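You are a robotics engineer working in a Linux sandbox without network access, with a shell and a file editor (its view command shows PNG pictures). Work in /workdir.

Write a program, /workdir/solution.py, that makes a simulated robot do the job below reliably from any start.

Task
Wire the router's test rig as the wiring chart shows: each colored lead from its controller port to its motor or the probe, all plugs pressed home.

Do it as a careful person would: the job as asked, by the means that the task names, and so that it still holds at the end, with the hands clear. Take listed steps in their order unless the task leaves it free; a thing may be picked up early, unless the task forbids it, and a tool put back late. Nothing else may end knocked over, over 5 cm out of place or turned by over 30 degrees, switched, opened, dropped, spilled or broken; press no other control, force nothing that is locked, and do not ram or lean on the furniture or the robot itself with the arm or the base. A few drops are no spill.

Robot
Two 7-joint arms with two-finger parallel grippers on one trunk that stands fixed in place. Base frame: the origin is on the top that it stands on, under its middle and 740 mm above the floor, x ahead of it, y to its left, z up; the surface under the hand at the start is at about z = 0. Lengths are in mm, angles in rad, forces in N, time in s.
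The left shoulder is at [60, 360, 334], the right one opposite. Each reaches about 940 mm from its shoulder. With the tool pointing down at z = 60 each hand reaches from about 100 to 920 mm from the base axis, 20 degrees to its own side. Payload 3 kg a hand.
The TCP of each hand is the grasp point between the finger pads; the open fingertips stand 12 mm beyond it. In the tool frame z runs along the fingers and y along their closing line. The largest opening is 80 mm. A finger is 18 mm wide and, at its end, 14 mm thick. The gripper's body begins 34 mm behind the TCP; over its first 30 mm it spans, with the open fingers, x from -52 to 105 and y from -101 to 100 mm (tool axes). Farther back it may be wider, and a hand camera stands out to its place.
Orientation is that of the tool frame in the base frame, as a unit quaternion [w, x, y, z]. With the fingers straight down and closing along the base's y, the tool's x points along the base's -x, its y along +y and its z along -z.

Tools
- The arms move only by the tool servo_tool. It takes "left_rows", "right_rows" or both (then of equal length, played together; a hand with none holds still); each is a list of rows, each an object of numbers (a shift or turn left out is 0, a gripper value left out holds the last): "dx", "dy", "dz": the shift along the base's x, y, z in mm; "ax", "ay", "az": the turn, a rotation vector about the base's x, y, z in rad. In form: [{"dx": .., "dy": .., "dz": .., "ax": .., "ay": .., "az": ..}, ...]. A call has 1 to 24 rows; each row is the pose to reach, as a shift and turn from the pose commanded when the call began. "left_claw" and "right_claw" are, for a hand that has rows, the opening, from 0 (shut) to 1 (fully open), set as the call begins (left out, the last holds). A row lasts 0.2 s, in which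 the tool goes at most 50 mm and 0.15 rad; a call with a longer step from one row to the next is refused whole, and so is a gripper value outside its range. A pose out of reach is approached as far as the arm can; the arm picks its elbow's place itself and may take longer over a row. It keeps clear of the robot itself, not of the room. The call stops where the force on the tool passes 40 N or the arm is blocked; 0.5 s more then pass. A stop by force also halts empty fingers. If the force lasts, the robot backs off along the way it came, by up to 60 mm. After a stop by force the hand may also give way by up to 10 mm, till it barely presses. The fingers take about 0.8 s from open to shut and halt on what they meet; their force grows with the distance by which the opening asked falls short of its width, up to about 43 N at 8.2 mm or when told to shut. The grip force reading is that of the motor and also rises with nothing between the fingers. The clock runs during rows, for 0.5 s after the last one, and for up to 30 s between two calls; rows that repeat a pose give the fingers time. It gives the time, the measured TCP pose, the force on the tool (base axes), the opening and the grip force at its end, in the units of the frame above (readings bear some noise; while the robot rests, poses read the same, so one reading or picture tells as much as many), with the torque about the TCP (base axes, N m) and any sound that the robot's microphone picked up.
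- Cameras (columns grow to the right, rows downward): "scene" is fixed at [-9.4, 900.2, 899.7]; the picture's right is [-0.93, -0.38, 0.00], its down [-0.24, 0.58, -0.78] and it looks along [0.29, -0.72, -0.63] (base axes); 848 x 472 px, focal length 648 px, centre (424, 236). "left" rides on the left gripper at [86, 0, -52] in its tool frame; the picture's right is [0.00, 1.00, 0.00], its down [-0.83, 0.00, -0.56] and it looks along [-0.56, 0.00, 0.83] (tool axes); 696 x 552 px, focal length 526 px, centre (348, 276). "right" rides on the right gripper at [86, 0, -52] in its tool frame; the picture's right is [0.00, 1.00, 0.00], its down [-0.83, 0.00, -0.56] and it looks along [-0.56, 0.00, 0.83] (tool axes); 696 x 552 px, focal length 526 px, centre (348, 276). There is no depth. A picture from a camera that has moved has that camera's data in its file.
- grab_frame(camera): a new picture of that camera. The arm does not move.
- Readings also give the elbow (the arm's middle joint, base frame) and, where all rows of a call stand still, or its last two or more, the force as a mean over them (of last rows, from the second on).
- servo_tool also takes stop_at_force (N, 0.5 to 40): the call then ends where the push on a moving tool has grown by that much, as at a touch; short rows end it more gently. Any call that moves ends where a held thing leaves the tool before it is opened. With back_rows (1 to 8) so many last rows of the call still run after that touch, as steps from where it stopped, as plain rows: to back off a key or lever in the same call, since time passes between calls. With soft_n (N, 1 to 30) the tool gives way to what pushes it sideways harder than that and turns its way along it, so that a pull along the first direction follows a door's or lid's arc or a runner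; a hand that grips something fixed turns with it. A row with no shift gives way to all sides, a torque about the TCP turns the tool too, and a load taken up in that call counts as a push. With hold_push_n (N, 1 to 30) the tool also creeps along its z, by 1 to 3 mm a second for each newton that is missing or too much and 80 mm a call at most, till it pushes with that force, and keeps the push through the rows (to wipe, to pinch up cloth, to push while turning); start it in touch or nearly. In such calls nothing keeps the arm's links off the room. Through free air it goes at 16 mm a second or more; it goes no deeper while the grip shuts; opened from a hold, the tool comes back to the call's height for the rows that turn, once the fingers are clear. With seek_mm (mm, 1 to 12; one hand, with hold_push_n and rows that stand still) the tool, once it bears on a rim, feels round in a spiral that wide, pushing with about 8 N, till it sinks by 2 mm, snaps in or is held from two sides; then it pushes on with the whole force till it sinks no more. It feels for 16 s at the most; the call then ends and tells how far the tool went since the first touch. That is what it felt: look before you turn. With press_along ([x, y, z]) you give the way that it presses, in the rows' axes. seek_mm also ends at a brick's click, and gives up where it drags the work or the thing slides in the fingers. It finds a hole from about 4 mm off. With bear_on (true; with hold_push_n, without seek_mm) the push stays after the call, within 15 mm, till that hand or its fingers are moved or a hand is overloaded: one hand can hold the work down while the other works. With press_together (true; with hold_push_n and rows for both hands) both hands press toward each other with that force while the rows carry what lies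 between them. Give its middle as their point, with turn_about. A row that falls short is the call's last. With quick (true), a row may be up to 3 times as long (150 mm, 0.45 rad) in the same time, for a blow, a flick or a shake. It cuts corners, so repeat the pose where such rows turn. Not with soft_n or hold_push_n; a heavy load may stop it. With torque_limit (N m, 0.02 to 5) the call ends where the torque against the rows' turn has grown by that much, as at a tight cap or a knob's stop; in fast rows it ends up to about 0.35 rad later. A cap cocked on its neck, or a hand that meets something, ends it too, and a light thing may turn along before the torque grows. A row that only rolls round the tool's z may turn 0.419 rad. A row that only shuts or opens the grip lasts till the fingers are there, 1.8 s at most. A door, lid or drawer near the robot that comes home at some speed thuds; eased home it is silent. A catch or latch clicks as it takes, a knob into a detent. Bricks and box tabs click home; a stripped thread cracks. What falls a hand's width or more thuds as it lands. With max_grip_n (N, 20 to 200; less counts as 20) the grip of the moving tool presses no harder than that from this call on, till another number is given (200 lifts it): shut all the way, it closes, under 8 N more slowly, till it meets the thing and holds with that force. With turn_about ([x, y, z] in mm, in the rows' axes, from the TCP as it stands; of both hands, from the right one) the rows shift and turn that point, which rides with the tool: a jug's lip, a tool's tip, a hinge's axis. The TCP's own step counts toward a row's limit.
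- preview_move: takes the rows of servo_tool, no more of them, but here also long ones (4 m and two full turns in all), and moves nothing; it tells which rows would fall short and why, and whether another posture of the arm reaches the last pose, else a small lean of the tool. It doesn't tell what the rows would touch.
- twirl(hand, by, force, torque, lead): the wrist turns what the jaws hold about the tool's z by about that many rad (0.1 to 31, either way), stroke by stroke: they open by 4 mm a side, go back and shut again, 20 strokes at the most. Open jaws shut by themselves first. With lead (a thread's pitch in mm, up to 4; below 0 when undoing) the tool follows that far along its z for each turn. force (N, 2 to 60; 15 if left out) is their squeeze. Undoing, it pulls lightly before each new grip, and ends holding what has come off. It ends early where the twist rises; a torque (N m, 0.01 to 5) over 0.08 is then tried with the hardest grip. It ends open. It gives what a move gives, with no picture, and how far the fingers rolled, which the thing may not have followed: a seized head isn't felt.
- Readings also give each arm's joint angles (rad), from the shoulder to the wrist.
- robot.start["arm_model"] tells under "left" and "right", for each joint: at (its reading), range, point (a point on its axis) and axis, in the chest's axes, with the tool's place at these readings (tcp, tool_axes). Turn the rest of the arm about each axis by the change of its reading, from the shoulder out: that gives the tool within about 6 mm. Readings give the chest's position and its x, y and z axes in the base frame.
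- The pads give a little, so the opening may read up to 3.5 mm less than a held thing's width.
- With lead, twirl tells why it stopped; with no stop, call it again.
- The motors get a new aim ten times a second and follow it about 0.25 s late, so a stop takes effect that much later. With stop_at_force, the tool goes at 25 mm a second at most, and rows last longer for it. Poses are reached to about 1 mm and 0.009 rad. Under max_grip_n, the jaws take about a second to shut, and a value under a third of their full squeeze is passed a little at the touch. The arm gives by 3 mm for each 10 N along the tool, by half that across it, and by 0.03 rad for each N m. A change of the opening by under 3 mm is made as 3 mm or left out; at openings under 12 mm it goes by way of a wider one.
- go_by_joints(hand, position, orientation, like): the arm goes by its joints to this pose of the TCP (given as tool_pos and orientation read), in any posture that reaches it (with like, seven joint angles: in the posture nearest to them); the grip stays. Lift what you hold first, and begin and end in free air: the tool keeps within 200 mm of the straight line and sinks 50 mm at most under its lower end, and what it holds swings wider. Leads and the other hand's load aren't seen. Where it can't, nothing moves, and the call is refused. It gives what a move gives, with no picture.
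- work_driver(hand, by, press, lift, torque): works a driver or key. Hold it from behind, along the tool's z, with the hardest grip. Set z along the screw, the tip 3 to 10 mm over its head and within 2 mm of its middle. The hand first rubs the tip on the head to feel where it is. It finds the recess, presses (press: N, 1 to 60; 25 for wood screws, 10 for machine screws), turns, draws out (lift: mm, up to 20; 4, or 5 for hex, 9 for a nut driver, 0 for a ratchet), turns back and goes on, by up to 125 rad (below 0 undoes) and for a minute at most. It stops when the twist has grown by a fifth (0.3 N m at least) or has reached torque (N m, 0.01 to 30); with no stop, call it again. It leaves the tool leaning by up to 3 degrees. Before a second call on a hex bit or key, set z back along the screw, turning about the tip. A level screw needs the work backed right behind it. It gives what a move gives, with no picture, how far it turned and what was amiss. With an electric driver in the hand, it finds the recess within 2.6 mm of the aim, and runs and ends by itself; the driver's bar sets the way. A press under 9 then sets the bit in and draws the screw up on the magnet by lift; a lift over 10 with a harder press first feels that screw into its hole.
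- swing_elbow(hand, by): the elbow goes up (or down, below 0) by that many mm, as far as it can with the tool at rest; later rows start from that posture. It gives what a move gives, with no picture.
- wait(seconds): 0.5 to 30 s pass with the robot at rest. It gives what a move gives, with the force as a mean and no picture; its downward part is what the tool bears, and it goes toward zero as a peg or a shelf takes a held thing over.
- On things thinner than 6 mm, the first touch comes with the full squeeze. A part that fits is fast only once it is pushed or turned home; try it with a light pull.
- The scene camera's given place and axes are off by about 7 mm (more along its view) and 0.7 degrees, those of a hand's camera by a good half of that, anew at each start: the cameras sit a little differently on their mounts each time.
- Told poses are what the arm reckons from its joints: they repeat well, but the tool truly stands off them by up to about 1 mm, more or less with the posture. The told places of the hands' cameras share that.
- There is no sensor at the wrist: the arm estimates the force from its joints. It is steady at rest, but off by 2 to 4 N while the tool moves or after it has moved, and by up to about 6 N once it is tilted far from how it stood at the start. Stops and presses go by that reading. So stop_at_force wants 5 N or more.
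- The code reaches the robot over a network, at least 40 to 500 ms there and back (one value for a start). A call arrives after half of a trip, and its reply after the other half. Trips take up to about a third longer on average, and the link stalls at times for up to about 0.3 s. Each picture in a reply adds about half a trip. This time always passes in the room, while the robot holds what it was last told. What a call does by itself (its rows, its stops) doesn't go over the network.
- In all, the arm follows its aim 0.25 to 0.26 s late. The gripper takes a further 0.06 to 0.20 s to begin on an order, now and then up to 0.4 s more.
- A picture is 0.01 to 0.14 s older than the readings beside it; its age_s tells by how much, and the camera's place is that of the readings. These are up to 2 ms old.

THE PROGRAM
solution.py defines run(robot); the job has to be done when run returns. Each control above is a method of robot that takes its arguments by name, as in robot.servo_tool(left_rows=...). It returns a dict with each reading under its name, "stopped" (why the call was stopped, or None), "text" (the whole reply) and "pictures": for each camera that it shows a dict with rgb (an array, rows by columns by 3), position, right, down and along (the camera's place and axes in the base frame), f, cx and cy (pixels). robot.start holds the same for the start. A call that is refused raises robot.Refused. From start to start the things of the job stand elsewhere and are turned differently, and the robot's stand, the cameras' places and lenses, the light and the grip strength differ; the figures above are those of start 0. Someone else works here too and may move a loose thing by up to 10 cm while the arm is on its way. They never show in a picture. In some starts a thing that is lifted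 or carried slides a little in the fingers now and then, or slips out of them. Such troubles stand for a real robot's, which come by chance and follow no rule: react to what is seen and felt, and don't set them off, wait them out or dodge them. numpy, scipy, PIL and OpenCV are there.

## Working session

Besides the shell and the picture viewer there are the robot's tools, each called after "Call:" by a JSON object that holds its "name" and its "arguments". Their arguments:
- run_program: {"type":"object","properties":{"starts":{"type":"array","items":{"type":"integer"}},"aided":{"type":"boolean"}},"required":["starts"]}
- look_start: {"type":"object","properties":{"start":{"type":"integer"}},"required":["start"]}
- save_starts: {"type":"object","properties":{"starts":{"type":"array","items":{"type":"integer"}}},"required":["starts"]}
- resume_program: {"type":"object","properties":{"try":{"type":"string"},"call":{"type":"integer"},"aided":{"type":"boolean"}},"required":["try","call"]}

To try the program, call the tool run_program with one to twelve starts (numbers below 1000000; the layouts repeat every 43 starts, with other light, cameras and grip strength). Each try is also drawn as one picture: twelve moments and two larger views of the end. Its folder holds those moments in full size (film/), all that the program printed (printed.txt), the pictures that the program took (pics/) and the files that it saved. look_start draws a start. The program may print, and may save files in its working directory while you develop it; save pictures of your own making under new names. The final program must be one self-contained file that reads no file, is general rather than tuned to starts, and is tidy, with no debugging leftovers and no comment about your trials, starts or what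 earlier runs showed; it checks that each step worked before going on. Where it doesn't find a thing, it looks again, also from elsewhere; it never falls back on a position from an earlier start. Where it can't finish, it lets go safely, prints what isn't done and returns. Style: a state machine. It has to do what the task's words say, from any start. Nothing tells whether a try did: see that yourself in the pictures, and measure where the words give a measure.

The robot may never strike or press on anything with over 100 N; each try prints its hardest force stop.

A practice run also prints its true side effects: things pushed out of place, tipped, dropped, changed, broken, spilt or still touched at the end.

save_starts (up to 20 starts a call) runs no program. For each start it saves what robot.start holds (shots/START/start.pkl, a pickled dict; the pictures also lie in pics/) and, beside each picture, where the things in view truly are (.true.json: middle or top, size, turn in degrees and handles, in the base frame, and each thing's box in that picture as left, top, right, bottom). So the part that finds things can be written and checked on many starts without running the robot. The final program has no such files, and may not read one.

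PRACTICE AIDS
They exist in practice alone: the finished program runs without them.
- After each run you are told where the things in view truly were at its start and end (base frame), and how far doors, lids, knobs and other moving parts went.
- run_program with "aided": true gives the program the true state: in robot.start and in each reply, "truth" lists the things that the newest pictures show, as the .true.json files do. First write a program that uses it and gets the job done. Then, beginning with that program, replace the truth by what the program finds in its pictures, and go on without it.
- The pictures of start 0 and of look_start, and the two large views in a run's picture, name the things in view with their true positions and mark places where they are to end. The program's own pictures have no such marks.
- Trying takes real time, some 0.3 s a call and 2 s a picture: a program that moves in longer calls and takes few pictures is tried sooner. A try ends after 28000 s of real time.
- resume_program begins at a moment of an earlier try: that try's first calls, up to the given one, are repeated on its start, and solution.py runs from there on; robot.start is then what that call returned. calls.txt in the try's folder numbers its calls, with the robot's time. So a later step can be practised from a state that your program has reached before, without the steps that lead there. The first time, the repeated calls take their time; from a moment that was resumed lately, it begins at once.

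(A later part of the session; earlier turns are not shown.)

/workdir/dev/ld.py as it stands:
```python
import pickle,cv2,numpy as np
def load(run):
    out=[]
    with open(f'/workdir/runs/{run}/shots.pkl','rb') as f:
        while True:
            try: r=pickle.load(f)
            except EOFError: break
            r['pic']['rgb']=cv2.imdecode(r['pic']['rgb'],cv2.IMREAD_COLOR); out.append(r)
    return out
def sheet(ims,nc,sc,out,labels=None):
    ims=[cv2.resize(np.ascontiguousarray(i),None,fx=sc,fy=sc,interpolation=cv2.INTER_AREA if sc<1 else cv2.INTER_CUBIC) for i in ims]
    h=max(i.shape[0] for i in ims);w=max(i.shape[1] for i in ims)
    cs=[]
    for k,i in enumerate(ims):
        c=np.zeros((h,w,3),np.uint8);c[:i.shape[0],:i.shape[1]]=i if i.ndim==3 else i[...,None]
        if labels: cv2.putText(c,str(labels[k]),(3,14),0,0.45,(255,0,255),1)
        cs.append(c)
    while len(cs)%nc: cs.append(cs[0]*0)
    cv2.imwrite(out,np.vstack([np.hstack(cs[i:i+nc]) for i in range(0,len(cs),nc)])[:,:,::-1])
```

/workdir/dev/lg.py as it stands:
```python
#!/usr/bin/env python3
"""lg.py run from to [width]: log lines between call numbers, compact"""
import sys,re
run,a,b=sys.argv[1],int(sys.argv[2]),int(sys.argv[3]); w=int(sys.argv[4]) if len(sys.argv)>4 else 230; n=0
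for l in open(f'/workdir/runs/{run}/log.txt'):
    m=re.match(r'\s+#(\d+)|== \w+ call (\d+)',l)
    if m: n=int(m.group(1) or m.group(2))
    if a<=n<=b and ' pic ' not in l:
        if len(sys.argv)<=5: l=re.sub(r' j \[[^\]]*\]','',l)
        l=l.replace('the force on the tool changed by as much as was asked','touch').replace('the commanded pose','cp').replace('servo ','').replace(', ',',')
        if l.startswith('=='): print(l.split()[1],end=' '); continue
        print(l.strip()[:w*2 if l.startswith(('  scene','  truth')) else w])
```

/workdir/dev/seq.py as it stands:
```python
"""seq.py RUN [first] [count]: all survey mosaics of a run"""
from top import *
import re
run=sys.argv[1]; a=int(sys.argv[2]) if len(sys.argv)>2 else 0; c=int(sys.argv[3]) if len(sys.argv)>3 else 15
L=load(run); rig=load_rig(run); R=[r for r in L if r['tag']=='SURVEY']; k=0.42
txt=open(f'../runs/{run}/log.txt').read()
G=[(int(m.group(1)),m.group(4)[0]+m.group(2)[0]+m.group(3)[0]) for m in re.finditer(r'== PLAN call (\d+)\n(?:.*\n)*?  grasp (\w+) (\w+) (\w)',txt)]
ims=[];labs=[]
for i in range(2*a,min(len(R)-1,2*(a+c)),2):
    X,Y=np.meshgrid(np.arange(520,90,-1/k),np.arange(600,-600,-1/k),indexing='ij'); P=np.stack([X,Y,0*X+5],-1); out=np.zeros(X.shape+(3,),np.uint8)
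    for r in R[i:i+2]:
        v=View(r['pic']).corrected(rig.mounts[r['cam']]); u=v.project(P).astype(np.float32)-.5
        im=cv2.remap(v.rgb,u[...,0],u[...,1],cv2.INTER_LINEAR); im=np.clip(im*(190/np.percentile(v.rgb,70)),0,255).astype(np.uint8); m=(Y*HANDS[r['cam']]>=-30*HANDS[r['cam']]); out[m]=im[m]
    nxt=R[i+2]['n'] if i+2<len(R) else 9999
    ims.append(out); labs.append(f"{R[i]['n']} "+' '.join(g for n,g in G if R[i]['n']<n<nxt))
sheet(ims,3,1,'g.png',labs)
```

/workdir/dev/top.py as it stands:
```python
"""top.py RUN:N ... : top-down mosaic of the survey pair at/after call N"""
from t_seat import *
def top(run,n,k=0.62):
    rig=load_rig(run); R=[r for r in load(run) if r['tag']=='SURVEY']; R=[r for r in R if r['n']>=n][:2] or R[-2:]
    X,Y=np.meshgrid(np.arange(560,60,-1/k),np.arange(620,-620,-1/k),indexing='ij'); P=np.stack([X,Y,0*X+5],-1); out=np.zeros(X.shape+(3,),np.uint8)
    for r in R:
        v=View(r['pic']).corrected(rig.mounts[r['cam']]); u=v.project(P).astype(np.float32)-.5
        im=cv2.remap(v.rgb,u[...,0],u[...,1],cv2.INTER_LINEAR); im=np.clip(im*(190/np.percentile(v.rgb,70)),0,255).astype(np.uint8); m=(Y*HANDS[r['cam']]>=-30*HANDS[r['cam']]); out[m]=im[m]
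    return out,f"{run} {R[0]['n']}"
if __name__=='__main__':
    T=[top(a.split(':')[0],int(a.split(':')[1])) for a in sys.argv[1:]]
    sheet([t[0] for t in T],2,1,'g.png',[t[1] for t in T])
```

Call:
{"name": "run_program", "arguments": {"starts": [10,22,7,12,14,15,16,17,18,20,21,23], "aided": true}}

```text
start 10: the program ran to its end; ended at 938 s after 589 calls; force stops 8, the hardest at 40 N; side effects: none; picture: runs/025_start10/film.png
truly, at the start (base frame, mm): green lead middle [204.0, -76.0, 3.0]; green plug middle [203.0, 231.0, 8.0], turned 0.0 degrees; green plug middle [205.0, -385.0, 8.0], turned -180.0 degrees; yellow lead middle [429.0, -32.0, 4.0]; yellow plug middle [462.0, 274.0, 7.0], turned 1.0 degrees; yellow plug middle [397.0, -338.0, 7.0], turned 173.0 degrees; red lead middle [447.0, 74.0, 3.0]; red plug middle [427.0, 380.0, 8.0], turned 1.0 degrees; red plug middle [456.0, -232.0, 8.0], turned -177.0 degrees; blue lead middle [372.0, -100.0, 3.0]; blue plug middle [436.0, 201.0, 12.0], turned -14.0 degrees; blue plug middle [312.0, -403.0, 8.0], turned 168.0 degrees; wiring chart middle [716.0, 84.0, 133.0], turned -91.0 degrees; calculator middle [680.0, 530.0, 10.0], turned -102.0 degrees
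truly, at the end (base frame, mm): green lead middle [334.0, 109.0, 20.0]; green plug middle [458.0, 305.0, 46.0], turned -90.0 degrees; green plug middle [458.0, -4.0, 46.0], turned -90.0 degrees; yellow lead middle [366.0, -32.0, 11.0]; yellow plug middle [454.0, 248.0, 8.0], turned -24.0 degrees; yellow plug middle [458.0, -240.0, 46.0], turned -90.0 degrees; red lead middle [369.0, -125.0, 20.0]; red plug middle [458.0, 48.0, 47.0], turned -91.0 degrees; red plug middle [457.0, -364.0, 44.0], turned 87.0 degrees; blue lead middle [343.0, 30.0, 19.0]; blue plug middle [458.0, 180.0, 47.0], turned -90.0 degrees; blue plug middle [458.0, -57.0, 46.0], turned -89.0 degrees
Not done: the yellow lead is not plugged into the controller's PROBE port.
 yEx!WITH@36 rE rSbx+ yE!WITH@102 bE bSbx+ rEx gCx gSbx+ yE rS+ yEx!GRAS@292 yE!GRAS@309 ySbx+ bEx yCx!GRAS@379 yCx!GRAS@396 yCx!GRAS@412 yC!GRAS@427 gCx yEx!WITH@466 gSx+ yCx!GRAS@501 bSbx+ yC!GRAS@543 yC!GRAS@557 yC!GRAS@571 yCx!WITH@587 yCx | t=937.7 real 1432

start 22: the program ran to its end; ended at 733 s after 458 calls; force stops 0; side effects: none; picture: runs/025_start22/film.png
truly, at the start (base frame, mm): green lead middle [281.0, -144.0, 3.0]; green plug middle [258.0, 163.0, 8.0], turned 4.0 degrees; green plug middle [304.0, -451.0, 8.0], turned -176.0 degrees; yellow lead middle [407.0, 13.0, 5.0]; yellow plug middle [346.0, 313.0, 7.0], turned 9.0 degrees; yellow plug middle [452.0, -290.0, 7.0], turned -178.0 degrees; red lead middle [414.0, -73.0, 5.0]; red plug middle [459.0, 230.0, 8.0], turned -6.0 degrees; red plug middle [363.0, -373.0, 8.0], turned 177.0 degrees; blue lead middle [420.0, -67.0, 3.0]; blue plug middle [400.0, 239.0, 8.0], turned 1.0 degrees; blue plug middle [423.0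, -373.0, 8.0], turned 174.0 degrees; wiring chart middle [721.0, -68.0, 133.0], turned -93.0 degrees
truly, at the end (base frame, mm): green lead middle [314.0, 153.0, 19.0]; green plug middle [458.0, 305.0, 46.0], turned -90.0 degrees; green plug middle [458.0, -4.0, 46.0], turned -91.0 degrees; yellow lead middle [372.0, -88.0, 26.0]; yellow plug middle [458.0, -108.0, 46.0], turned -91.0 degrees; yellow plug middle [457.0, -241.0, 46.0], turned 91.0 degrees; red lead middle [344.0, -157.0, 18.0]; red plug middle [458.0, 48.0, 46.0], turned -90.0 degrees; red plug middle [458.0, -365.0, 46.0], turned -90.0 degrees; blue lead middle [402.0, 3.0, 22.0]; blue plug middle [458.0, 180.0, 46.0], turned 90.0 degrees; blue plug middle [458.0, -56.0, 47.0], turned -90.0 degrees
 ySbx+ gCx gSbx+ bE bSbx+ bE!WITH@162 bR1x!WITH@172 yEx ySbx+ rEx!WITH@234 bE!WITH@244 rSbxe rE rSbx+ rS+ bSbxe gSx+ bR1x bSx!WITH@431 bS+ | t=733.3 real 1215

start 7: the program ran to its end; ended at 619 s after 362 calls; force stops 0; side effects: none; picture: runs/025_start7/film.png
truly, at the start (base frame, mm): green lead middle [230.0, 21.0, 3.0]; green plug middle [210.0, 328.0, 8.0], turned 4.0 degrees; green plug middle [250.0, -287.0, 8.0], turned -176.0 degrees; yellow lead middle [331.0, 92.0, 3.0]; yellow plug middle [344.0, 400.0, 7.0], turned -2.0 degrees; yellow plug middle [320.0, -215.0, 7.0], turned 178.0 degrees; red lead middle [361.0, -110.0, 3.0]; red plug middle [377.0, 197.0, 8.0], turned 9.0 degrees; red plug middle [314.0, -414.0, 8.0], turned 169.0 degrees; blue lead middle [417.0, -34.0, 3.0]; blue plug middle [427.0, 274.0, 8.0], turned 0.0 degrees; blue plug middle [408.0, -341.0, 8.0], turned 178.0 degrees; wiring chart middle [717.0, 17.0, 133.0], turned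 -91.0 degrees; calculator middle [680.0, 530.0, 10.0], turned -102.0 degrees; insulating tape middle [690.0, -610.0, 10.0], turned -90.0 degrees
truly, at the end (base frame, mm): green lead middle [314.0, 140.0, 19.0]; green plug middle [458.0, 305.0, 46.0], turned -90.0 degrees; green plug middle [458.0, -4.0, 46.0], turned -90.0 degrees; yellow lead middle [348.0, -89.0, 25.0]; yellow plug middle [458.0, -108.0, 46.0], turned -90.0 degrees; yellow plug middle [458.0, -240.0, 46.0], turned -91.0 degrees; red lead middle [339.0, -158.0, 18.0]; red plug middle [458.0, 48.0, 46.0], turned -90.0 degrees; red plug middle [458.0, -365.0, 46.0], turned -90.0 degrees; blue lead middle [374.0, 49.0, 19.0]; blue plug middle [458.0, 180.0, 46.0], turned -90.0 degrees; blue plug middle [458.0, -57.0, 46.0], turned -89.0 degrees
 gSbx+ rEx rSbx+ ySbx+ ySbx+ bEx bSbx+ bEx bSbx+ rE rS+ gCx gSx+ | t=618.4 real 1094

start 12: the program ran to its end; ended at 678 s after 378 calls; force stops 0; side effects: none; picture: runs/025_start12/film.png
truly, at the start (base frame, mm): green lead middle [266.0, -92.0, 4.0]; green plug middle [259.0, 211.0, 8.0], turned -1.0 degrees; green plug middle [273.0, -395.0, 8.0], turned 173.0 degrees; yellow lead middle [259.0, -113.0, 4.0]; yellow plug middle [303.0, 192.0, 8.0], turned 174.0 degrees; yellow plug middle [185.0, -411.0, 8.0], turned -17.0 degrees; red lead middle [427.0, -100.0, 3.0]; red plug middle [418.0, 207.0, 8.0], turned -2.0 degrees; red plug middle [441.0, -407.0, 8.0], turned -178.0 degrees; blue lead middle [430.0, 5.0, 7.0]; blue plug middle [448.0, 305.0, 8.0], turned 14.0 degrees; blue plug middle [380.0, -292.0, 8.0], turned -178.0 degrees; wiring chart middle [719.0, -46.0, 133.0], turned -92.0 degrees
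truly, at the end (base frame, mm): green lead middle [315.0, 139.0, 21.0]; green plug middle [458.0, 305.0, 46.0], turned -90.0 degrees; green plug middle [458.0, -4.0, 46.0], turned -90.0 degrees; yellow lead middle [316.0, -116.0, 24.0]; yellow plug middle [458.0, -108.0, 46.0], turned 90.0 degrees; yellow plug middle [458.0, -241.0, 46.0], turned 91.0 degrees; red lead middle [339.0, -156.0, 19.0]; red plug middle [458.0, 47.0, 46.0], turned -89.0 degrees; red plug middle [458.0, -365.0, 46.0], turned -91.0 degrees; blue lead middle [315.0, 60.0, 20.0]; blue plug middle [458.0, 180.0, 46.0], turned -90.0 degrees; blue plug middle [458.0, -56.0, 46.0], turned -89.0 degrees
 ySbx+ gSx+ rEx rSbx+ bR-1x!WITH@138 bE bSbx+ bEx gSx+ rE rS+ bR1x!WITH@300 bSbx+ yCx ySbx+ | t=677.2 real 1097

start 14: the program ran to its end; ended at 788 s after 394 calls; force stops 0; side effects: none; picture: runs/025_start14/film.png
truly, at the start (base frame, mm): green lead middle [211.0, -109.0, 3.0]; green plug middle [164.0, 195.0, 8.0], turned 9.0 degrees; green plug middle [258.0, -414.0, 8.0], turned -171.0 degrees; yellow lead middle [399.0, -86.0, 8.0]; yellow plug middle [415.0, 222.0, 7.0], turned -11.0 degrees; yellow plug middle [349.0, -387.0, 7.0], turned 163.0 degrees; red lead middle [402.0, -154.0, 4.0]; red plug middle [355.0, 142.0, 8.0], turned -5.0 degrees; red plug middle [429.0, -453.0, 8.0], turned 174.0 degrees; blue lead middle [412.0, 8.0, 3.0]; blue plug middle [400.0, 314.0, 8.0], turned 0.0 degrees; blue plug middle [401.0, -298.0, 8.0], turned 171.0 degrees; wiring chart middle [712.0, 72.0, 133.0], turned -90.0 degrees
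truly, at the end (base frame, mm): green lead middle [314.0, 157.0, 19.0]; green plug middle [458.0, 305.0, 45.0], turned -90.0 degrees; green plug middle [458.0, -4.0, 46.0], turned -90.0 degrees; yellow lead middle [334.0, -194.0, 20.0]; yellow plug middle [458.0, -108.0, 46.0], turned -91.0 degrees; yellow plug middle [458.0, -240.0, 46.0], turned 138.0 degrees; red lead middle [356.0, -167.0, 18.0]; red plug middle [458.0, 48.0, 46.0], turned -89.0 degrees; red plug middle [458.0, -365.0, 46.0], turned -90.0 degrees; blue lead middle [393.0, -1.0, 20.0]; blue plug middle [458.0, 180.0, 47.0], turned 90.0 degrees; blue plug middle [458.0, -56.0, 46.0], turned -90.0 degrees
 rS+ yEx ySbx+ bEx bR1!WITH@133 bSbx!GRAS@143 bE bSbx+ bSbx+ gSbx+ gSbx+ yE RESEAT@315+ ?@336 rS+ ?@369 yS+ | t=786.6 real 1246

start 15: the program ran to its end; ended at 733 s after 418 calls; force stops 0; side effects: none; picture: runs/025_start15/film.png
truly, at the start (base frame, mm): green lead middle [209.0, -1.0, 3.0]; green plug middle [197.0, -309.0, 8.0], turned 178.0 degrees; yellow lead middle [295.0, -8.0, 3.0]; yellow plug middle [297.0, -315.0, 7.0], turned -180.0 degrees; red lead middle [396.0, 40.0, 3.0]; red plug middle [444.0, 344.0, 8.0], turned -10.0 degrees; red plug middle [337.0, -261.0, 8.0], turned 167.0 degrees; blue lead middle [358.0, -87.0, 4.0]; blue plug middle [377.0, 212.0, 8.0], turned -18.0 degrees; blue plug middle [353.0, -393.0, 8.0], turned 170.0 degrees; wiring chart middle [714.0, -12.0, 133.0], turned -92.0 degrees; calculator middle [680.0, 530.0, 10.0], turned -102.0 degrees
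truly, at the end (base frame, mm): green lead middle [313.0, 147.0, 21.0]; green plug middle [458.0, 305.0, 46.0], turned -90.0 degrees; green plug middle [458.0, -5.0, 46.0], turned -89.0 degrees; yellow lead middle [315.0, -124.0, 19.0]; yellow plug middle [458.0, -108.0, 46.0], turned -90.0 degrees; yellow plug middle [457.0, -239.0, 46.0], turned -92.0 degrees; red lead middle [338.0, -159.0, 18.0]; red plug middle [458.0, 48.0, 46.0], turned -90.0 degrees; red plug middle [458.0, -365.0, 46.0], turned -90.0 degrees; blue lead middle [310.0, 70.0, 19.0]; blue plug middle [458.0, 180.0, 46.0], turned -90.0 degrees; blue plug middle [458.0, -57.0, 46.0], turned -89.0 degrees
 ySbx+ bS!CARR@60 bS+ rS+ rEx rS+ yE ?@200 yS+ gCx gSbx+ bE bSx!WITH@308 bE bR-1!WITH@342 bSx+ gCx gSx+ | t=732.1 real 1199

start 16: the program ran to its end; ended at 664 s after 383 calls; force stops 0; side effects: none; picture: runs/025_start16/film.png
truly, at the start (base frame, mm): green lead middle [264.0, -79.0, 3.0]; green plug middle [236.0, 227.0, 8.0], turned 5.0 degrees; green plug middle [293.0, -386.0, 8.0], turned -175.0 degrees; yellow lead middle [364.0, -7.0, 3.0]; yellow plug middle [367.0, 301.0, 7.0], turned 0.0 degrees; yellow plug middle [359.0, -315.0, 7.0], turned 178.0 degrees; red lead middle [424.0, -91.0, 3.0]; red plug middle [432.0, 217.0, 8.0], turned 0.0 degrees; red plug middle [419.0, -399.0, 8.0], turned -177.0 degrees; blue lead middle [409.0, -11.0, 3.0]; blue plug middle [415.0, 297.0, 8.0], turned -1.0 degrees; blue plug middle [397.0, -318.0, 8.0], turned 176.0 degrees; wiring chart middle [720.0, -32.0, 133.0], turned -88.0 degrees
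truly, at the end (base frame, mm): green lead middle [315.0, 209.0, 24.0]; green plug middle [458.0, 355.0, 46.0], turned -90.0 degrees; green plug middle [458.0, 46.0, 46.0], turned -90.0 degrees; yellow lead middle [304.0, -133.0, 18.0]; yellow plug middle [458.0, -58.0, 46.0], turned -90.0 degrees; yellow plug middle [458.0, -190.0, 46.0], turned -90.0 degrees; red lead middle [361.0, -101.0, 21.0]; red plug middle [458.0, 98.0, 46.0], turned -90.0 degrees; red plug middle [458.0, -315.0, 46.0], turned -90.0 degrees; blue lead middle [398.0, 58.0, 20.0]; blue plug middle [458.0, 230.0, 46.0], turned 90.0 degrees; blue plug middle [458.0, -6.0, 47.0], turned -90.0 degrees
 ySbx+ rEx rSbx+ gSx+ bEx bSbx+ yS+ bR1x!WITH@219 rE rS+ bSbx!WITH@279 bE bSbx+ gCx gS+ | t=662.8 real 1118

start 17: the program ran to its end; ended at 497 s after 294 calls; force stops 0; side effects: none; picture: runs/025_start17/film.png
truly, at the start (base frame, mm): green lead middle [260.0, -130.0, 3.0]; green plug middle [246.0, 177.0, 8.0], turned 3.0 degrees; green plug middle [275.0, -438.0, 8.0], turned -177.0 degrees; yellow lead middle [327.0, -50.0, 3.0]; yellow plug middle [370.0, 255.0, 7.0], turned -8.0 degrees; yellow plug middle [285.0, -355.0, 7.0], turned 172.0 degrees; red lead middle [394.0, -116.0, 4.0]; red plug middle [446.0, 188.0, 8.0], turned -4.0 degrees; red plug middle [342.0, -420.0, 8.0], turned 171.0 degrees; blue lead middle [423.0, -25.0, 3.0]; blue plug middle [416.0, 277.0, 8.0], turned -3.0 degrees; blue plug middle [395.0, -328.0, 8.0], turned 171.0 degrees; wiring chart middle [725.0, -25.0, 133.0], turned -92.0 degrees; calculator middle [680.0, 530.0, 10.0], turned -102.0 degrees
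truly, at the end (base frame, mm): green lead middle [313.0, 157.0, 20.0]; green plug middle [458.0, 305.0, 46.0], turned -90.0 degrees; green plug middle [458.0, -3.0, 47.0], turned -91.0 degrees; yellow lead middle [306.0, -149.0, 19.0]; yellow plug middle [458.0, -108.0, 46.0], turned -90.0 degrees; yellow plug middle [458.0, -240.0, 46.0], turned -90.0 degrees; red lead middle [337.0, -153.0, 20.0]; red plug middle [458.0, 48.0, 46.0], turned -89.0 degrees; red plug middle [458.0, -365.0, 46.0], turned -91.0 degrees; blue lead middle [325.0, 40.0, 19.0]; blue plug middle [458.0, 181.0, 46.0], turned -91.0 degrees; blue plug middle [458.0, -57.0, 46.0], turned -89.0 degrees
 ySbx+ rEx rSbx+ bR-1x!WITH@111 bE bSbx+ bS+ gSbx+ gSbx+ ySx+ rS+ | t=496.4 real 835

start 18: the program ran to its end; ended at 703 s after 450 calls; force stops 0; side effects: none; picture: runs/025_start18/film.png
truly, at the start (base frame, mm): green lead middle [203.0, -63.0, 3.0]; green plug middle [226.0, 244.0, 8.0], turned -4.0 degrees; green plug middle [180.0, -371.0, 8.0], turned 176.0 degrees; yellow lead middle [405.0, 76.0, 3.0]; yellow plug middle [431.0, -231.0, 7.0], turned -175.0 degrees; red lead middle [359.0, -96.0, 4.0]; red plug middle [444.0, 198.0, 8.0], turned -22.0 degrees; red plug middle [306.0, -399.0, 8.0], turned 173.0 degrees; blue lead middle [367.0, -24.0, 5.0]; blue plug middle [416.0, 279.0, 8.0], turned -15.0 degrees; blue plug middle [364.0, -331.0, 8.0], turned -178.0 degrees; wiring chart middle [718.0, -65.0, 133.0], turned -91.0 degrees
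truly, at the end (base frame, mm): green lead middle [320.0, 128.0, 21.0]; green plug middle [458.0, 305.0, 47.0], turned -90.0 degrees; green plug middle [458.0, -4.0, 46.0], turned -90.0 degrees; yellow lead middle [343.0, -100.0, 22.0]; yellow plug middle [458.0, -108.0, 46.0], turned -90.0 degrees; yellow plug middle [458.0, -240.0, 46.0], turned -91.0 degrees; red lead middle [340.0, -158.0, 18.0]; red plug middle [458.0, 48.0, 46.0], turned -89.0 degrees; red plug middle [458.0, -365.0, 46.0], turned -91.0 degrees; blue lead middle [314.0, 55.0, 21.0]; blue plug middle [458.0, 180.0, 46.0], turned -90.0 degrees; blue plug middle [458.0, -56.0, 46.0], turned -90.0 degrees
 yS+ bSbx+ rEx rSbx+ yEx ySbx+ gCx gSbx+ bE rE rE rS!WITH@311 bR-1!WITH@319 bSbx+ rS!WITH@354 rCx rS+ gCx gSbx+ | t=702.4 real 1171

start 20: the program ran to its end; ended at 513 s after 327 calls; force stops 0; side effects: none; picture: runs/025_start20/film.png
truly, at the start (base frame, mm): green lead middle [279.0, -163.0, 3.0]; green plug middle [264.0, 145.0, 8.0], turned 3.0 degrees; green plug middle [293.0, -471.0, 8.0], turned -177.0 degrees; yellow lead middle [342.0, 3.0, 3.0]; yellow plug middle [377.0, 309.0, 7.0], turned -3.0 degrees; yellow plug middle [306.0, -303.0, 7.0], turned 175.0 degrees; red lead middle [360.0, -102.0, 4.0]; red plug middle [317.0, 198.0, 8.0], turned 1.0 degrees; red plug middle [401.0, -404.0, 8.0], turned -172.0 degrees; blue lead middle [450.0, 104.0, 3.0]; blue plug middle [456.0, 412.0, 8.0], turned -1.0 degrees; blue plug middle [446.0, -204.0, 8.0], turned 179.0 degrees; wiring chart middle [722.0, -95.0, 133.0], turned -89.0 degrees
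truly, at the end (base frame, mm): green lead middle [314.0, 138.0, 19.0]; green plug middle [458.0, 304.0, 46.0], turned -88.0 degrees; green plug middle [458.0, -4.0, 46.0], turned -90.0 degrees; yellow lead middle [321.0, -125.0, 21.0]; yellow plug middle [458.0, -108.0, 46.0], turned -91.0 degrees; yellow plug middle [458.0, -240.0, 46.0], turned -90.0 degrees; red lead middle [338.0, -157.0, 19.0]; red plug middle [458.0, 48.0, 46.0], turned -89.0 degrees; red plug middle [458.0, -365.0, 46.0], turned -90.0 degrees; blue lead middle [347.0, 114.0, 20.0]; blue plug middle [458.0, 180.0, 47.0], turned -90.0 degrees; blue plug middle [458.0, -56.0, 46.0], turned -90.0 degrees
 rSbx+ bEx!WITH@59 bR-1!WITH@69 yE ySbx+ gSbx+ gSbx+ bEx bS+ bS+ ySbx+ rE rS+ | t=512.5 real 871

start 21: the program ran to its end; ended at 718 s after 404 calls; force stops 0; side effects: none; picture: runs/025_start21/film.png
truly, at the start (base frame, mm): green lead middle [210.0, -90.0, 3.0]; green plug middle [211.0, 218.0, 8.0], turned 0.0 degrees; yellow lead middle [422.0, 77.0, 4.0]; yellow plug middle [391.0, 381.0, 7.0], turned 4.0 degrees; yellow plug middle [435.0, -227.0, 7.0], turned 175.0 degrees; red lead middle [317.0, -93.0, 3.0]; red plug middle [347.0, 214.0, 8.0], turned -5.0 degrees; blue lead middle [419.0, 61.0, 3.0]; blue plug middle [436.0, 360.0, 8.0], turned 14.0 degrees; blue plug middle [384.0, -236.0, 8.0], turned -172.0 degrees; wiring chart middle [715.0, 16.0, 133.0], turned -91.0 degrees; calculator middle [680.0, 530.0, 10.0], turned -102.0 degrees; insulating tape middle [690.0, -610.0, 10.0], turned -90.0 degrees
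truly, at the end (base frame, mm): green lead middle [316.0, 136.0, 21.0]; green plug middle [458.0, 305.0, 46.0], turned -90.0 degrees; green plug middle [458.0, -4.0, 46.0], turned -90.0 degrees; yellow lead middle [363.0, -93.0, 27.0]; yellow plug middle [458.0, -108.0, 46.0], turned -90.0 degrees; yellow plug middle [458.0, -240.0, 46.0], turned 90.0 degrees; red lead middle [338.0, -158.0, 20.0]; red plug middle [458.0, 48.0, 46.0], turned -89.0 degrees; red plug middle [458.0, -365.0, 46.0], turned -90.0 degrees; blue lead middle [381.0, 49.0, 16.0]; blue plug middle [458.0, 180.0, 46.0], turned -90.0 degrees; blue plug middle [458.0, -56.0, 46.0], turned -89.0 degrees
 rSbx+ bE bSbx+ yS+ gCx gSbx+ yEx ySbx+ rE rS+ bE bSbx+ gCx gCx gSx+ | t=717.0 real 1151

start 23: the program ran to its end; ended at 799 s after 500 calls; force stops 0; side effects: none; picture: runs/025_start23/film.png
truly, at the start (base frame, mm): green lead middle [302.0, -94.0, 3.0]; green plug middle [258.0, 211.0, 8.0], turned 8.0 degrees; green plug middle [345.0, -399.0, 8.0], turned -172.0 degrees; yellow lead middle [347.0, 141.0, 3.0]; yellow plug middle [393.0, 445.0, 7.0], turned -8.0 degrees; yellow plug middle [302.0, -163.0, 8.0], turned 169.0 degrees; red lead middle [430.0, -48.0, 3.0]; red plug middle [426.0, 258.0, 8.0], turned 1.0 degrees; red plug middle [425.0, -352.0, 8.0], turned -174.0 degrees; blue lead middle [400.0, 47.0, 4.0]; blue plug middle [351.0, 349.0, 8.0], turned 21.0 degrees; blue plug middle [451.0, -255.0, 8.0], turned -166.0 degrees; wiring chart middle [727.0, 7.0, 133.0], turned -90.0 degrees; calculator middle [680.0, 580.0, 10.0], turned -102.0 degrees
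truly, at the end (base frame, mm): green lead middle [317.0, 185.0, 20.0]; green plug middle [458.0, 355.0, 46.0], turned -90.0 degrees; green plug middle [458.0, 46.0, 46.0], turned -90.0 degrees; yellow lead middle [337.0, -53.0, 25.0]; yellow plug middle [457.0, -58.0, 45.0], turned -91.0 degrees; yellow plug middle [458.0, -190.0, 46.0], turned -91.0 degrees; red lead middle [339.0, -109.0, 18.0]; red plug middle [458.0, 98.0, 46.0], turned -90.0 degrees; red plug middle [458.0, -315.0, 46.0], turned -90.0 degrees; blue lead middle [322.0, 124.0, 21.0]; blue plug middle [458.0, 230.0, 46.0], turned -90.0 degrees; blue plug middle [458.0, -7.0, 46.0], turned -89.0 degrees
 rEx rSbx+ yE yS+ bEx bSbx+ ySbx+ gEx gE gEx gR1!WITH@283 gSbx+ gCx gS+ rCx!GRAS@367 rE rSx+ bEe bEe bS+ | t=798.5 real 1370
```

```bash
cd /workdir/dev; python3 lg.py 025_start10 22 38 200; python3 lg.py 025_start10 278 312 220;  python3 lg.py 025_start10 368 382 220; python3 seq.py 025_start10 0 15; cp g.png m0.png; python3 - <<'E'
from ld import *
R=[r for r in load('025_start10') if r['tag']=='INSPECT' and (r['n'] in range(25,38) or r['n'] in range(278,312) or r['n'] in range(365,380))]
sheet([r['pic']['rgb'] for r in R],2,0.8,'g.png',[f"{r['n']} {r['tag']} {r['cam']}" for r in R])
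E
```

```text
scene r(425,382 h91 s1.0) g(201,-386 h-89 s0.9) b(309,-404 h-102 s0.9) g(200,233 h88 s0.9) r(454,-234 h-87 s0.9) b(433,200 h76 s0.9) y(394,-339 h-98 s0.9) y(459,276 h90 s0.5)  filled 00000000
truth g(203,231,8 h90 t90) g(205,-385,8 h-90 t90) y(462,274,7 h91 t90) y(397,-338,7 h-97 t90) r(427,380,8 h91 t90) r(456,-232,8 h-87 t90) b(436,201,12 h76 t93) b(312,-403,8 h-102 t90)
PLAN #24 t=26.6 l n=6 [399.6,620.2,400.4] F [-1.2,0.4,1.8] w 79.9
#24 t=26.6 r n=6 [399.9,-620.8,400.1] F [0.5,0.0,-0.8] w 79.9
#25 preview left hand would fall short: row 4,5 (row 4: the arm is stretched; short by 25.0 mm and 0.017 rad; another posture of the arm reaches the last pose)
#26 preview left hand would fall short: row 4,5 (row 4: the arm is stretched; short by 25.0 mm and 0.017 rad; another posture of the arm reaches the last pose)
#27 preview left hand would fall short: row 4,5 (row 4: the arm is stretched; short by 25.0 mm and 0.017 rad; another posture of the arm reaches the last pose)
grasp ENDS right y(460.0,276.8,7.5 h90 p-0.00 r0.00 s0.48) [452.55 276.87  22.53] lean 0.28 cost 37 -> the controller's PROBE port
INSPECT #31 t=35.3 r n=20 [394.1,191.6,210.2] F [0.9,-1.4,-0.7] w 41.0
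#32 t=37.1 r n=6 [393.2,276.4,85.5] F [0.0,0.3,0.6] w 41.0
grasp ENDS right y(460.0,276.8,7.5 h90 p-0.00 r0.00 s0.48) [452.55 276.87  22.53] lean 0.28 cost 37 -> the controller's PROBE port y(462,274,7 h91 t90) y(397,-338,7 h-97 t90)
WITHDRAW #35 t=42.5 r n=20 [412.9,-303.1,359.0] F [-0.7,0.1,-2.0] w 41.0
#36 t=43.7 r n=3 [415.8,-375.0,380.4] F [-0.5,-0.4,0.1] w 41.0
FAILED in WITHDRAW
PLAN #37 t=45.6 l n=6 [400.0,619.9,400.0] F [-0.1,0.2,1.5] w 79.9
#37 t=45.6 r n=6 [400.8,-620.1,399.9] F [0.4,-0.5,0.7] w 41.0
#38 preview left hand would fall short: row 4,5 (row 4: the arm is stretched; short by 25.0 mm and 0.017 rad; another posture of the arm reaches the last pose)
#278 go_by t=431.7 r n=0 [415.1,-374.5,380.3] F [-1.3,-2.1,-0.9] w 32.0
#280 t=434.6 l n=11 [414.4,375.3,380.4] F [-1.3,0.5,0.7] w 32.0
scene g(197,466 h85 s0.9) b(454,318 h74 s0.9) y(349,-364 h-109 s0.9) y(434,224 h65 s0.8)  filled 10011100
truth g(200,463,8 h86 t90) g(458,-4,46 h0 t91) y(435,223,8 h64 t90) y(352,-363,8 h-111 t90) r(458,48,47 h-1 t87) r(458,-364,47 h178 t88) b(455,317,8 h75 t90) b(458,-56,46 h0 t89)
PLAN #283 t=438.1 l n=6 [399.1,621.1,400.4] F [-2.1,0.8,1.2] w 32.0
#283 t=438.1 r n=6 [399.9,-619.6,400.0] F [-0.6,-1.6,-1.1] w 32.0
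grasp ENDS right y(434.6,224.9,7.5 h74 p-0.00 r0.00 s0.79) [427.43 227.05  22.53] lean 0.28 cost 58 -> the controller's PROBE port
INSPECT #287 t=445.9 r n=20 [414.3,145.8,209.9] F [0.1,-0.7,0.0] w 41.0
#288 t=448.4 r n=6 [427.9,227.1,85.6] F [0.5,-2.5,-0.4] w 41.0
grasp ENDS right y(435.4,223.9,7.5 h80 p-0.00 r0.00 s0.95) [428.05 225.17  22.53] lean 0.28 cost 71 -> the controller's PROBE port y(435,223,8 h64 t90) y(352,-363,8 h-111 t90)
GRASP #290 t=450.5 r n=3 [428.2,225.1,38.9] F [0.1,-2.8,-0.2] w 41.0
#291 t=452.7 r n=8 [427.7,225.4,23.4] F [-0.3,-1.8,4.0] w 41.4 {'stop_at_force': 6}
#292 t=454.2 r n=1 [427.5,225.4,25.6] F [-1.6,-3.7,7.7] w 0.0
FAILED in GRASP
RELEASE #293 t=455.9 r n=1 [427.5,225.2,25.7] F [-0.3,-0.4,-0.1] w 40.7
SURVEY #294 t=457.1 r n=3 [427.7,225.0,76.4] F [-0.4,-1.3,-1.0] w 40.7
#296 t=461.7 r n=20 [414.7,-374.0,380.3] F [-0.8,-0.7,-0.8] w 40.7
#298 t=464.6 l n=11 [415.8,373.9,379.3] F [-1.3,1.2,-0.4] w 32.0
scene g(197,466 h85 s0.9) b(454,317 h74 s0.9) y(350,-364 h-101 s0.9) y(439,237 h67 s0.8)  filled 10011100
truth g(200,463,8 h86 t90) g(458,-4,46 h0 t91) y(441,235,7 h65 t90) y(353,-363,8 h-102 t90) r(458,48,47 h-1 t87) r(458,-364,47 h178 t88) b(455,316,8 h74 t90) b(458,-56,46 h0 t89)
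PLAN #301 t=468.0 l n=6 [399.7,620.5,400.5] F [1.2,0.4,2.1] w 32.0
#301 t=468.0 r n=6 [400.1,-619.5,400.3] F [-0.7,-1.6,0.0] w 40.7
grasp ENDS left y(440.0,237.6,7.5 h84 p-0.00 r0.00 s0.77) [434.9  238.14  23.47] lean 0.13 cost 76 -> the controller's PROBE port
INSPECT #305 t=474.9 l n=17 [434.4,237.8,85.1] F [-0.9,0.1,1.0] w 41.0
grasp ENDS left y(439.4,237.1,7.5 h82 p-0.00 r0.00 s0.94) [434.36 237.74  23.47] lean 0.13 cost 76 -> the controller's PROBE port y(441,235,7 h65 t90) y(353,-363,8 h-102 t90)
GRASP #307 t=476.6 l n=3 [434.2,237.5,38.8] F [0.2,2.3,2.1] w 41.0
#308 t=478.4 l n=6 [434.5,238.3,24.4] F [-0.9,1.6,2.3] w 41.0 {'stop_at_force': 6}
#309 t=479.6 l n=1 [434.0,237.8,26.5] F [-3.0,1.4,8.1] w 0.0
FAILED in GRASP
RELEASE #310 t=481.2 l n=1 [434.0,238.0,26.6] F [-1.4,1.7,1.5] w 41.0
SURVEY #311 t=482.4 l n=3 [434.4,238.2,78.3] F [0.7,1.9,0.0] w 41.0
#368 t=569.9 l n=11 [415.2,374.4,379.2] F [-1.3,2.5,-1.5] w 27.4
scene g(197,466 h85 s0.9) b(339,343 h102 s0.8) y(454,250 h67 s0.8)  filled 11011100
truth g(200,463,8 h86 t90) g(458,-4,46 h0 t91) y(455,248,8 h66 t90) y(458,-240,46 h0 t90) r(458,48,47 h-1 t87) r(457,-364,44 h177 t94) b(341,341,8 h102 t90) b(458,-56,46 h1 t89)
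PLAN #371 t=573.5 l n=6 [400.1,620.3,398.9] F [0.6,0.8,0.5] w 27.4
#371 t=573.5 r n=6 [399.3,-620.6,399.7] F [-0.1,-2.5,-0.9] w 40.7
grasp CABLE right y(454.3,250.0,6.3 h67 p-0.10 r-0.00 s0.77) [402.56 147.06  13.5 ] lean 0.00 cost 67 -> the controller's PROBE port
INSPECT #375 t=580.6 r n=20 [401.3,147.8,154.4] F [-0.1,-2.1,-0.9] w 21.6
#376 t=581.8 r n=3 [401.8,147.3,84.1] F [0.0,-1.6,0.6] w 21.6
grasp CABLE right y(454.3,250.0,6.3 h67 p-0.10 r-0.00 s0.77) [405.2  146.58  13.5 ] lean 0.00 cost 61 -> the controller's PROBE port y(455,248,8 h66 t90) y(458,-240,46 h0 t90)
GRASP #378 t=583.9 r n=4 [402.6,148.4,29.1] F [-4.1,4.2,0.8] w 21.6
#379 t=585.1 r n=7 [403.3,148.4,29.6] F [-3.4,0.7,1.2] w 21.6 {'stop_at_force': 6} stopped in row 3 (right hand): touch; cp now l
FAILED in GRASP
RELEASE SURVEY #380 t=586.1 r n=3 [401.8,147.7,42.0] F [0.3,-1.3,-1.4] w 21.6  stopped in row 3 (right hand): the force on the tool passed its limit at 40 N (the readings are from after the
#382 t=590.8 r n=20 [411.2,-229.2,326.7] F [-0.5,-0.3,0.5] w 21.6
```

View /workdir/dev/g.png

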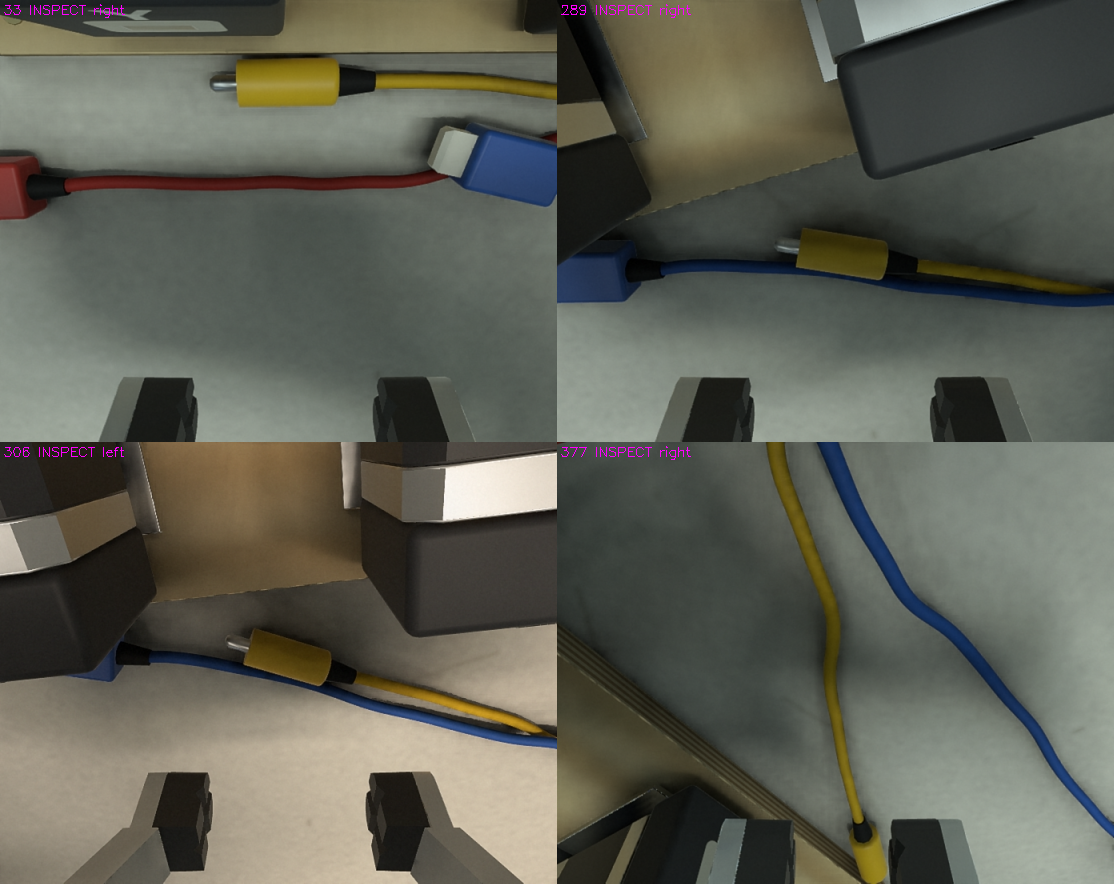

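```bash
cd /workdir/dev; grep -n "limit at 40" ../runs/025_start10/log.txt | cut -c1-420; python3 lg.py 025_start10 388 397 150 j; python3 lg.py 025_start10 420 429 150; ls ../runs/025_start10/film
```

```text
494:   #380 servo t=586.1 r n=3 [401.8, 147.7, 42.0] F [0.3, -1.3, -1.4] w 21.6 j [0.3, 0.8, 0.7, 1.9, -0.8, 0.7, 0.5]  stopped in row 3 (right hand): the force on the tool passed its limit at 40 N (the readings are from after the 
517:   #397 servo t=612.0 r n=3 [403.3, 147.9, 45.5] F [0.2, -0.4, 0.5] w 21.6 j [0.4, 0.8, 0.6, 1.9, -0.7, 0.7, 0.5]  stopped in row 3 (right hand): the force on the tool passed its limit at 40 N (the readings are from after the 
536:   #412 servo t=638.1 r n=4 [403.9, 146.6, 47.5] F [0.3, -1.9, 0.3] w 21.6 j [0.5, 0.7, 0.5, 1.9, -0.6, 0.6, 0.5]  stopped in row 4 (right hand): the force on the tool passed its limit at 40 N (the readings are from after the 
557:   #427 servo t=660.9 l n=4 [391.9, 129.9, 48.1] F [-0.2, 0.8, 1.6] w 22.3 j [2.7, -0.4, -2.3, 2.6, -1.0, 0.4, -0.7]  stopped in row 4 (left hand): the force on the tool passed its limit at 40 N (the readings are from after the  
657:   #501 servo t=786.8 r n=4 [403.2, 144.6, 48.0] F [-1.0, -0.8, 0.1] w 22.0 j [0.4, 0.8, 0.6, 1.9, -0.7, 0.7, 0.5]  stopped in row 4 (right hand): the force on the tool passed its limit at 40 N (the readings are from after the 
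715:   #543 servo t=853.8 l n=4 [390.2, 128.2, 47.8] F [-1.5, 1.9, 1.7] w 22.3 j [1.4, 0.4, -0.6, 2.6, 0.8, 0.3, -2.0]  stopped in row 4 (left hand): the force on the tool passed its limit at 40 N (the readings are from after the  
736:   #557 servo t=876.7 l n=4 [389.2, 125.0, 49.5] F [-0.1, 0.1, 1.4] w 22.3 j [1.5, 0.4, -0.7, 2.6, 0.9, 0.3, -2.0]  stopped in row 4 (left hand): the force on the tool passed its limit at 40 N (the readings are from after the  
757:   #571 servo t=906.5 l n=4 [389.6, 127.1, 46.6] F [0.4, 1.0, 1.7] w 22.3 j [2.7, -0.5, -2.3, 2.6, -1.0, 0.4, -0.6]  stopped in row 4 (left hand): the force on the tool passed its limit at 40 N (the readings are from after the  
#388 t=599.4 l n=6 [400.0,620.1,399.0] F [0.0,-0.4,-0.2] w 27.4 j [0.8,-1.2,-1.0,2.3,-1.0,1.7,-2.4]
#388 t=599.4 r n=6 [400.4,-619.9,400.3] F [0.3,-0.3,0.1] w 21.6 j [-0.2,-0.5,-0.4,2.4,-0.2,1.1,-3.0]
grasp CABLE right y(454.9,250.1,6.3 h67 p-0.10 r0.00 s0.78) [404.55 147.95  13.5 ] lean 0.00 cost 92 -> the controller's PROBE port
INSPECT #392 t=606.6 r n=20 [404.1,148.5,155.3] F [-0.4,-2.2,-0.3] w 21.6 j [0.3,0.6,0.7,1.9,-0.5,0.8,0.4]
#393 t=607.8 r n=3 [404.7,148.6,85.1] F [0.2,-0.8,0.6] w 21.6 j [0.4,0.7,0.6,1.9,-0.6,0.7,0.4]
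grasp CABLE right y(454.9,250.1,6.3 h67 p-0.10 r0.00 s0.78) [405.2  146.58  13.5 ] lean 0.00 cost 85 -> the controller's PROBE port y(455,248,8 h66 t9
GRASP #395 t=609.8 r n=4 [402.8,148.0,29.9] F [-6.0,1.8,0.1] w 21.6 j [0.4,0.8,0.6,1.9,-0.7,0.7,0.5]
#396 t=610.9 r n=8 [403.1,148.6,30.1] F [-1.8,3.2,1.2] w 21.6 j [0.4,0.8,0.6,1.9,-0.7,0.6,0.5] {'stop_at_force': 6} stopped in row 2 (right hand): tou
FAILED in GRASP
RELEASE SURVEY #397 t=612.0 r n=3 [403.3,147.9,45.5] F [0.2,-0.4,0.5] w 21.6 j [0.4,0.8,0.6,1.9,-0.7,0.7,0.5]  stopped in row 3 (right hand): the force on the tool p
scene g(197,466 h84 s0.9) b(339,343 h102 s0.8) y(454,250 h66 s0.8)  filled 11011100
truth g(200,463,8 h86 t90) g(458,-4,46 h0 t91) y(455,248,8 h66 t90) y(458,-240,46 h0 t90) r(458,48,47 h-1 t87) r(457,-364,44 h177 t94) b(341,341,8 h102 t90) b(458,-56,46 h1 t89)
PLAN #421 t=651.0 l n=6 [399.4,620.3,400.0] F [-1.0,1.5,0.2] w 27.4
#421 t=651.0 r n=6 [399.5,-619.5,399.9] F [1.3,0.2,-1.2] w 21.6
grasp CABLE left y(454.8,250.1,6.3 h66 p-0.12 r0.01 s0.79) [390.66 129.93  13.5 ] lean 0.00 cost 108 -> the controller's PROBE port
INSPECT #425 t=658.6 l n=17 [390.9,129.9,84.8] F [-1.0,1.1,0.1] w 22.3
grasp CABLE left y(454.8,250.1,6.3 h66 p-0.12 r0.01 s0.79) [391.57 129.5   13.5 ] lean 0.00 cost 79 -> the controller's PROBE port y(455,248,8 h66 t90
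GRASP #427 t=660.9 l n=4 [391.9,129.9,48.1] F [-0.2,0.8,1.6] w 22.3  stopped in row 4 (left hand): the force on the tool passed its limit at 40 N (the readi
FAILED in GRASP
RELEASE SURVEY #428 t=661.9 l n=2 [391.8,129.7,80.5] F [0.0,1.6,0.2] w 22.3
00_0s.png
01_35s.png
02_73s.png
03_114s.png
04_161s.png
05_230s.png
06_288s.png
07_407s.png
08_566s.png
09_702s.png
10_824s.png
11_938s.png
```

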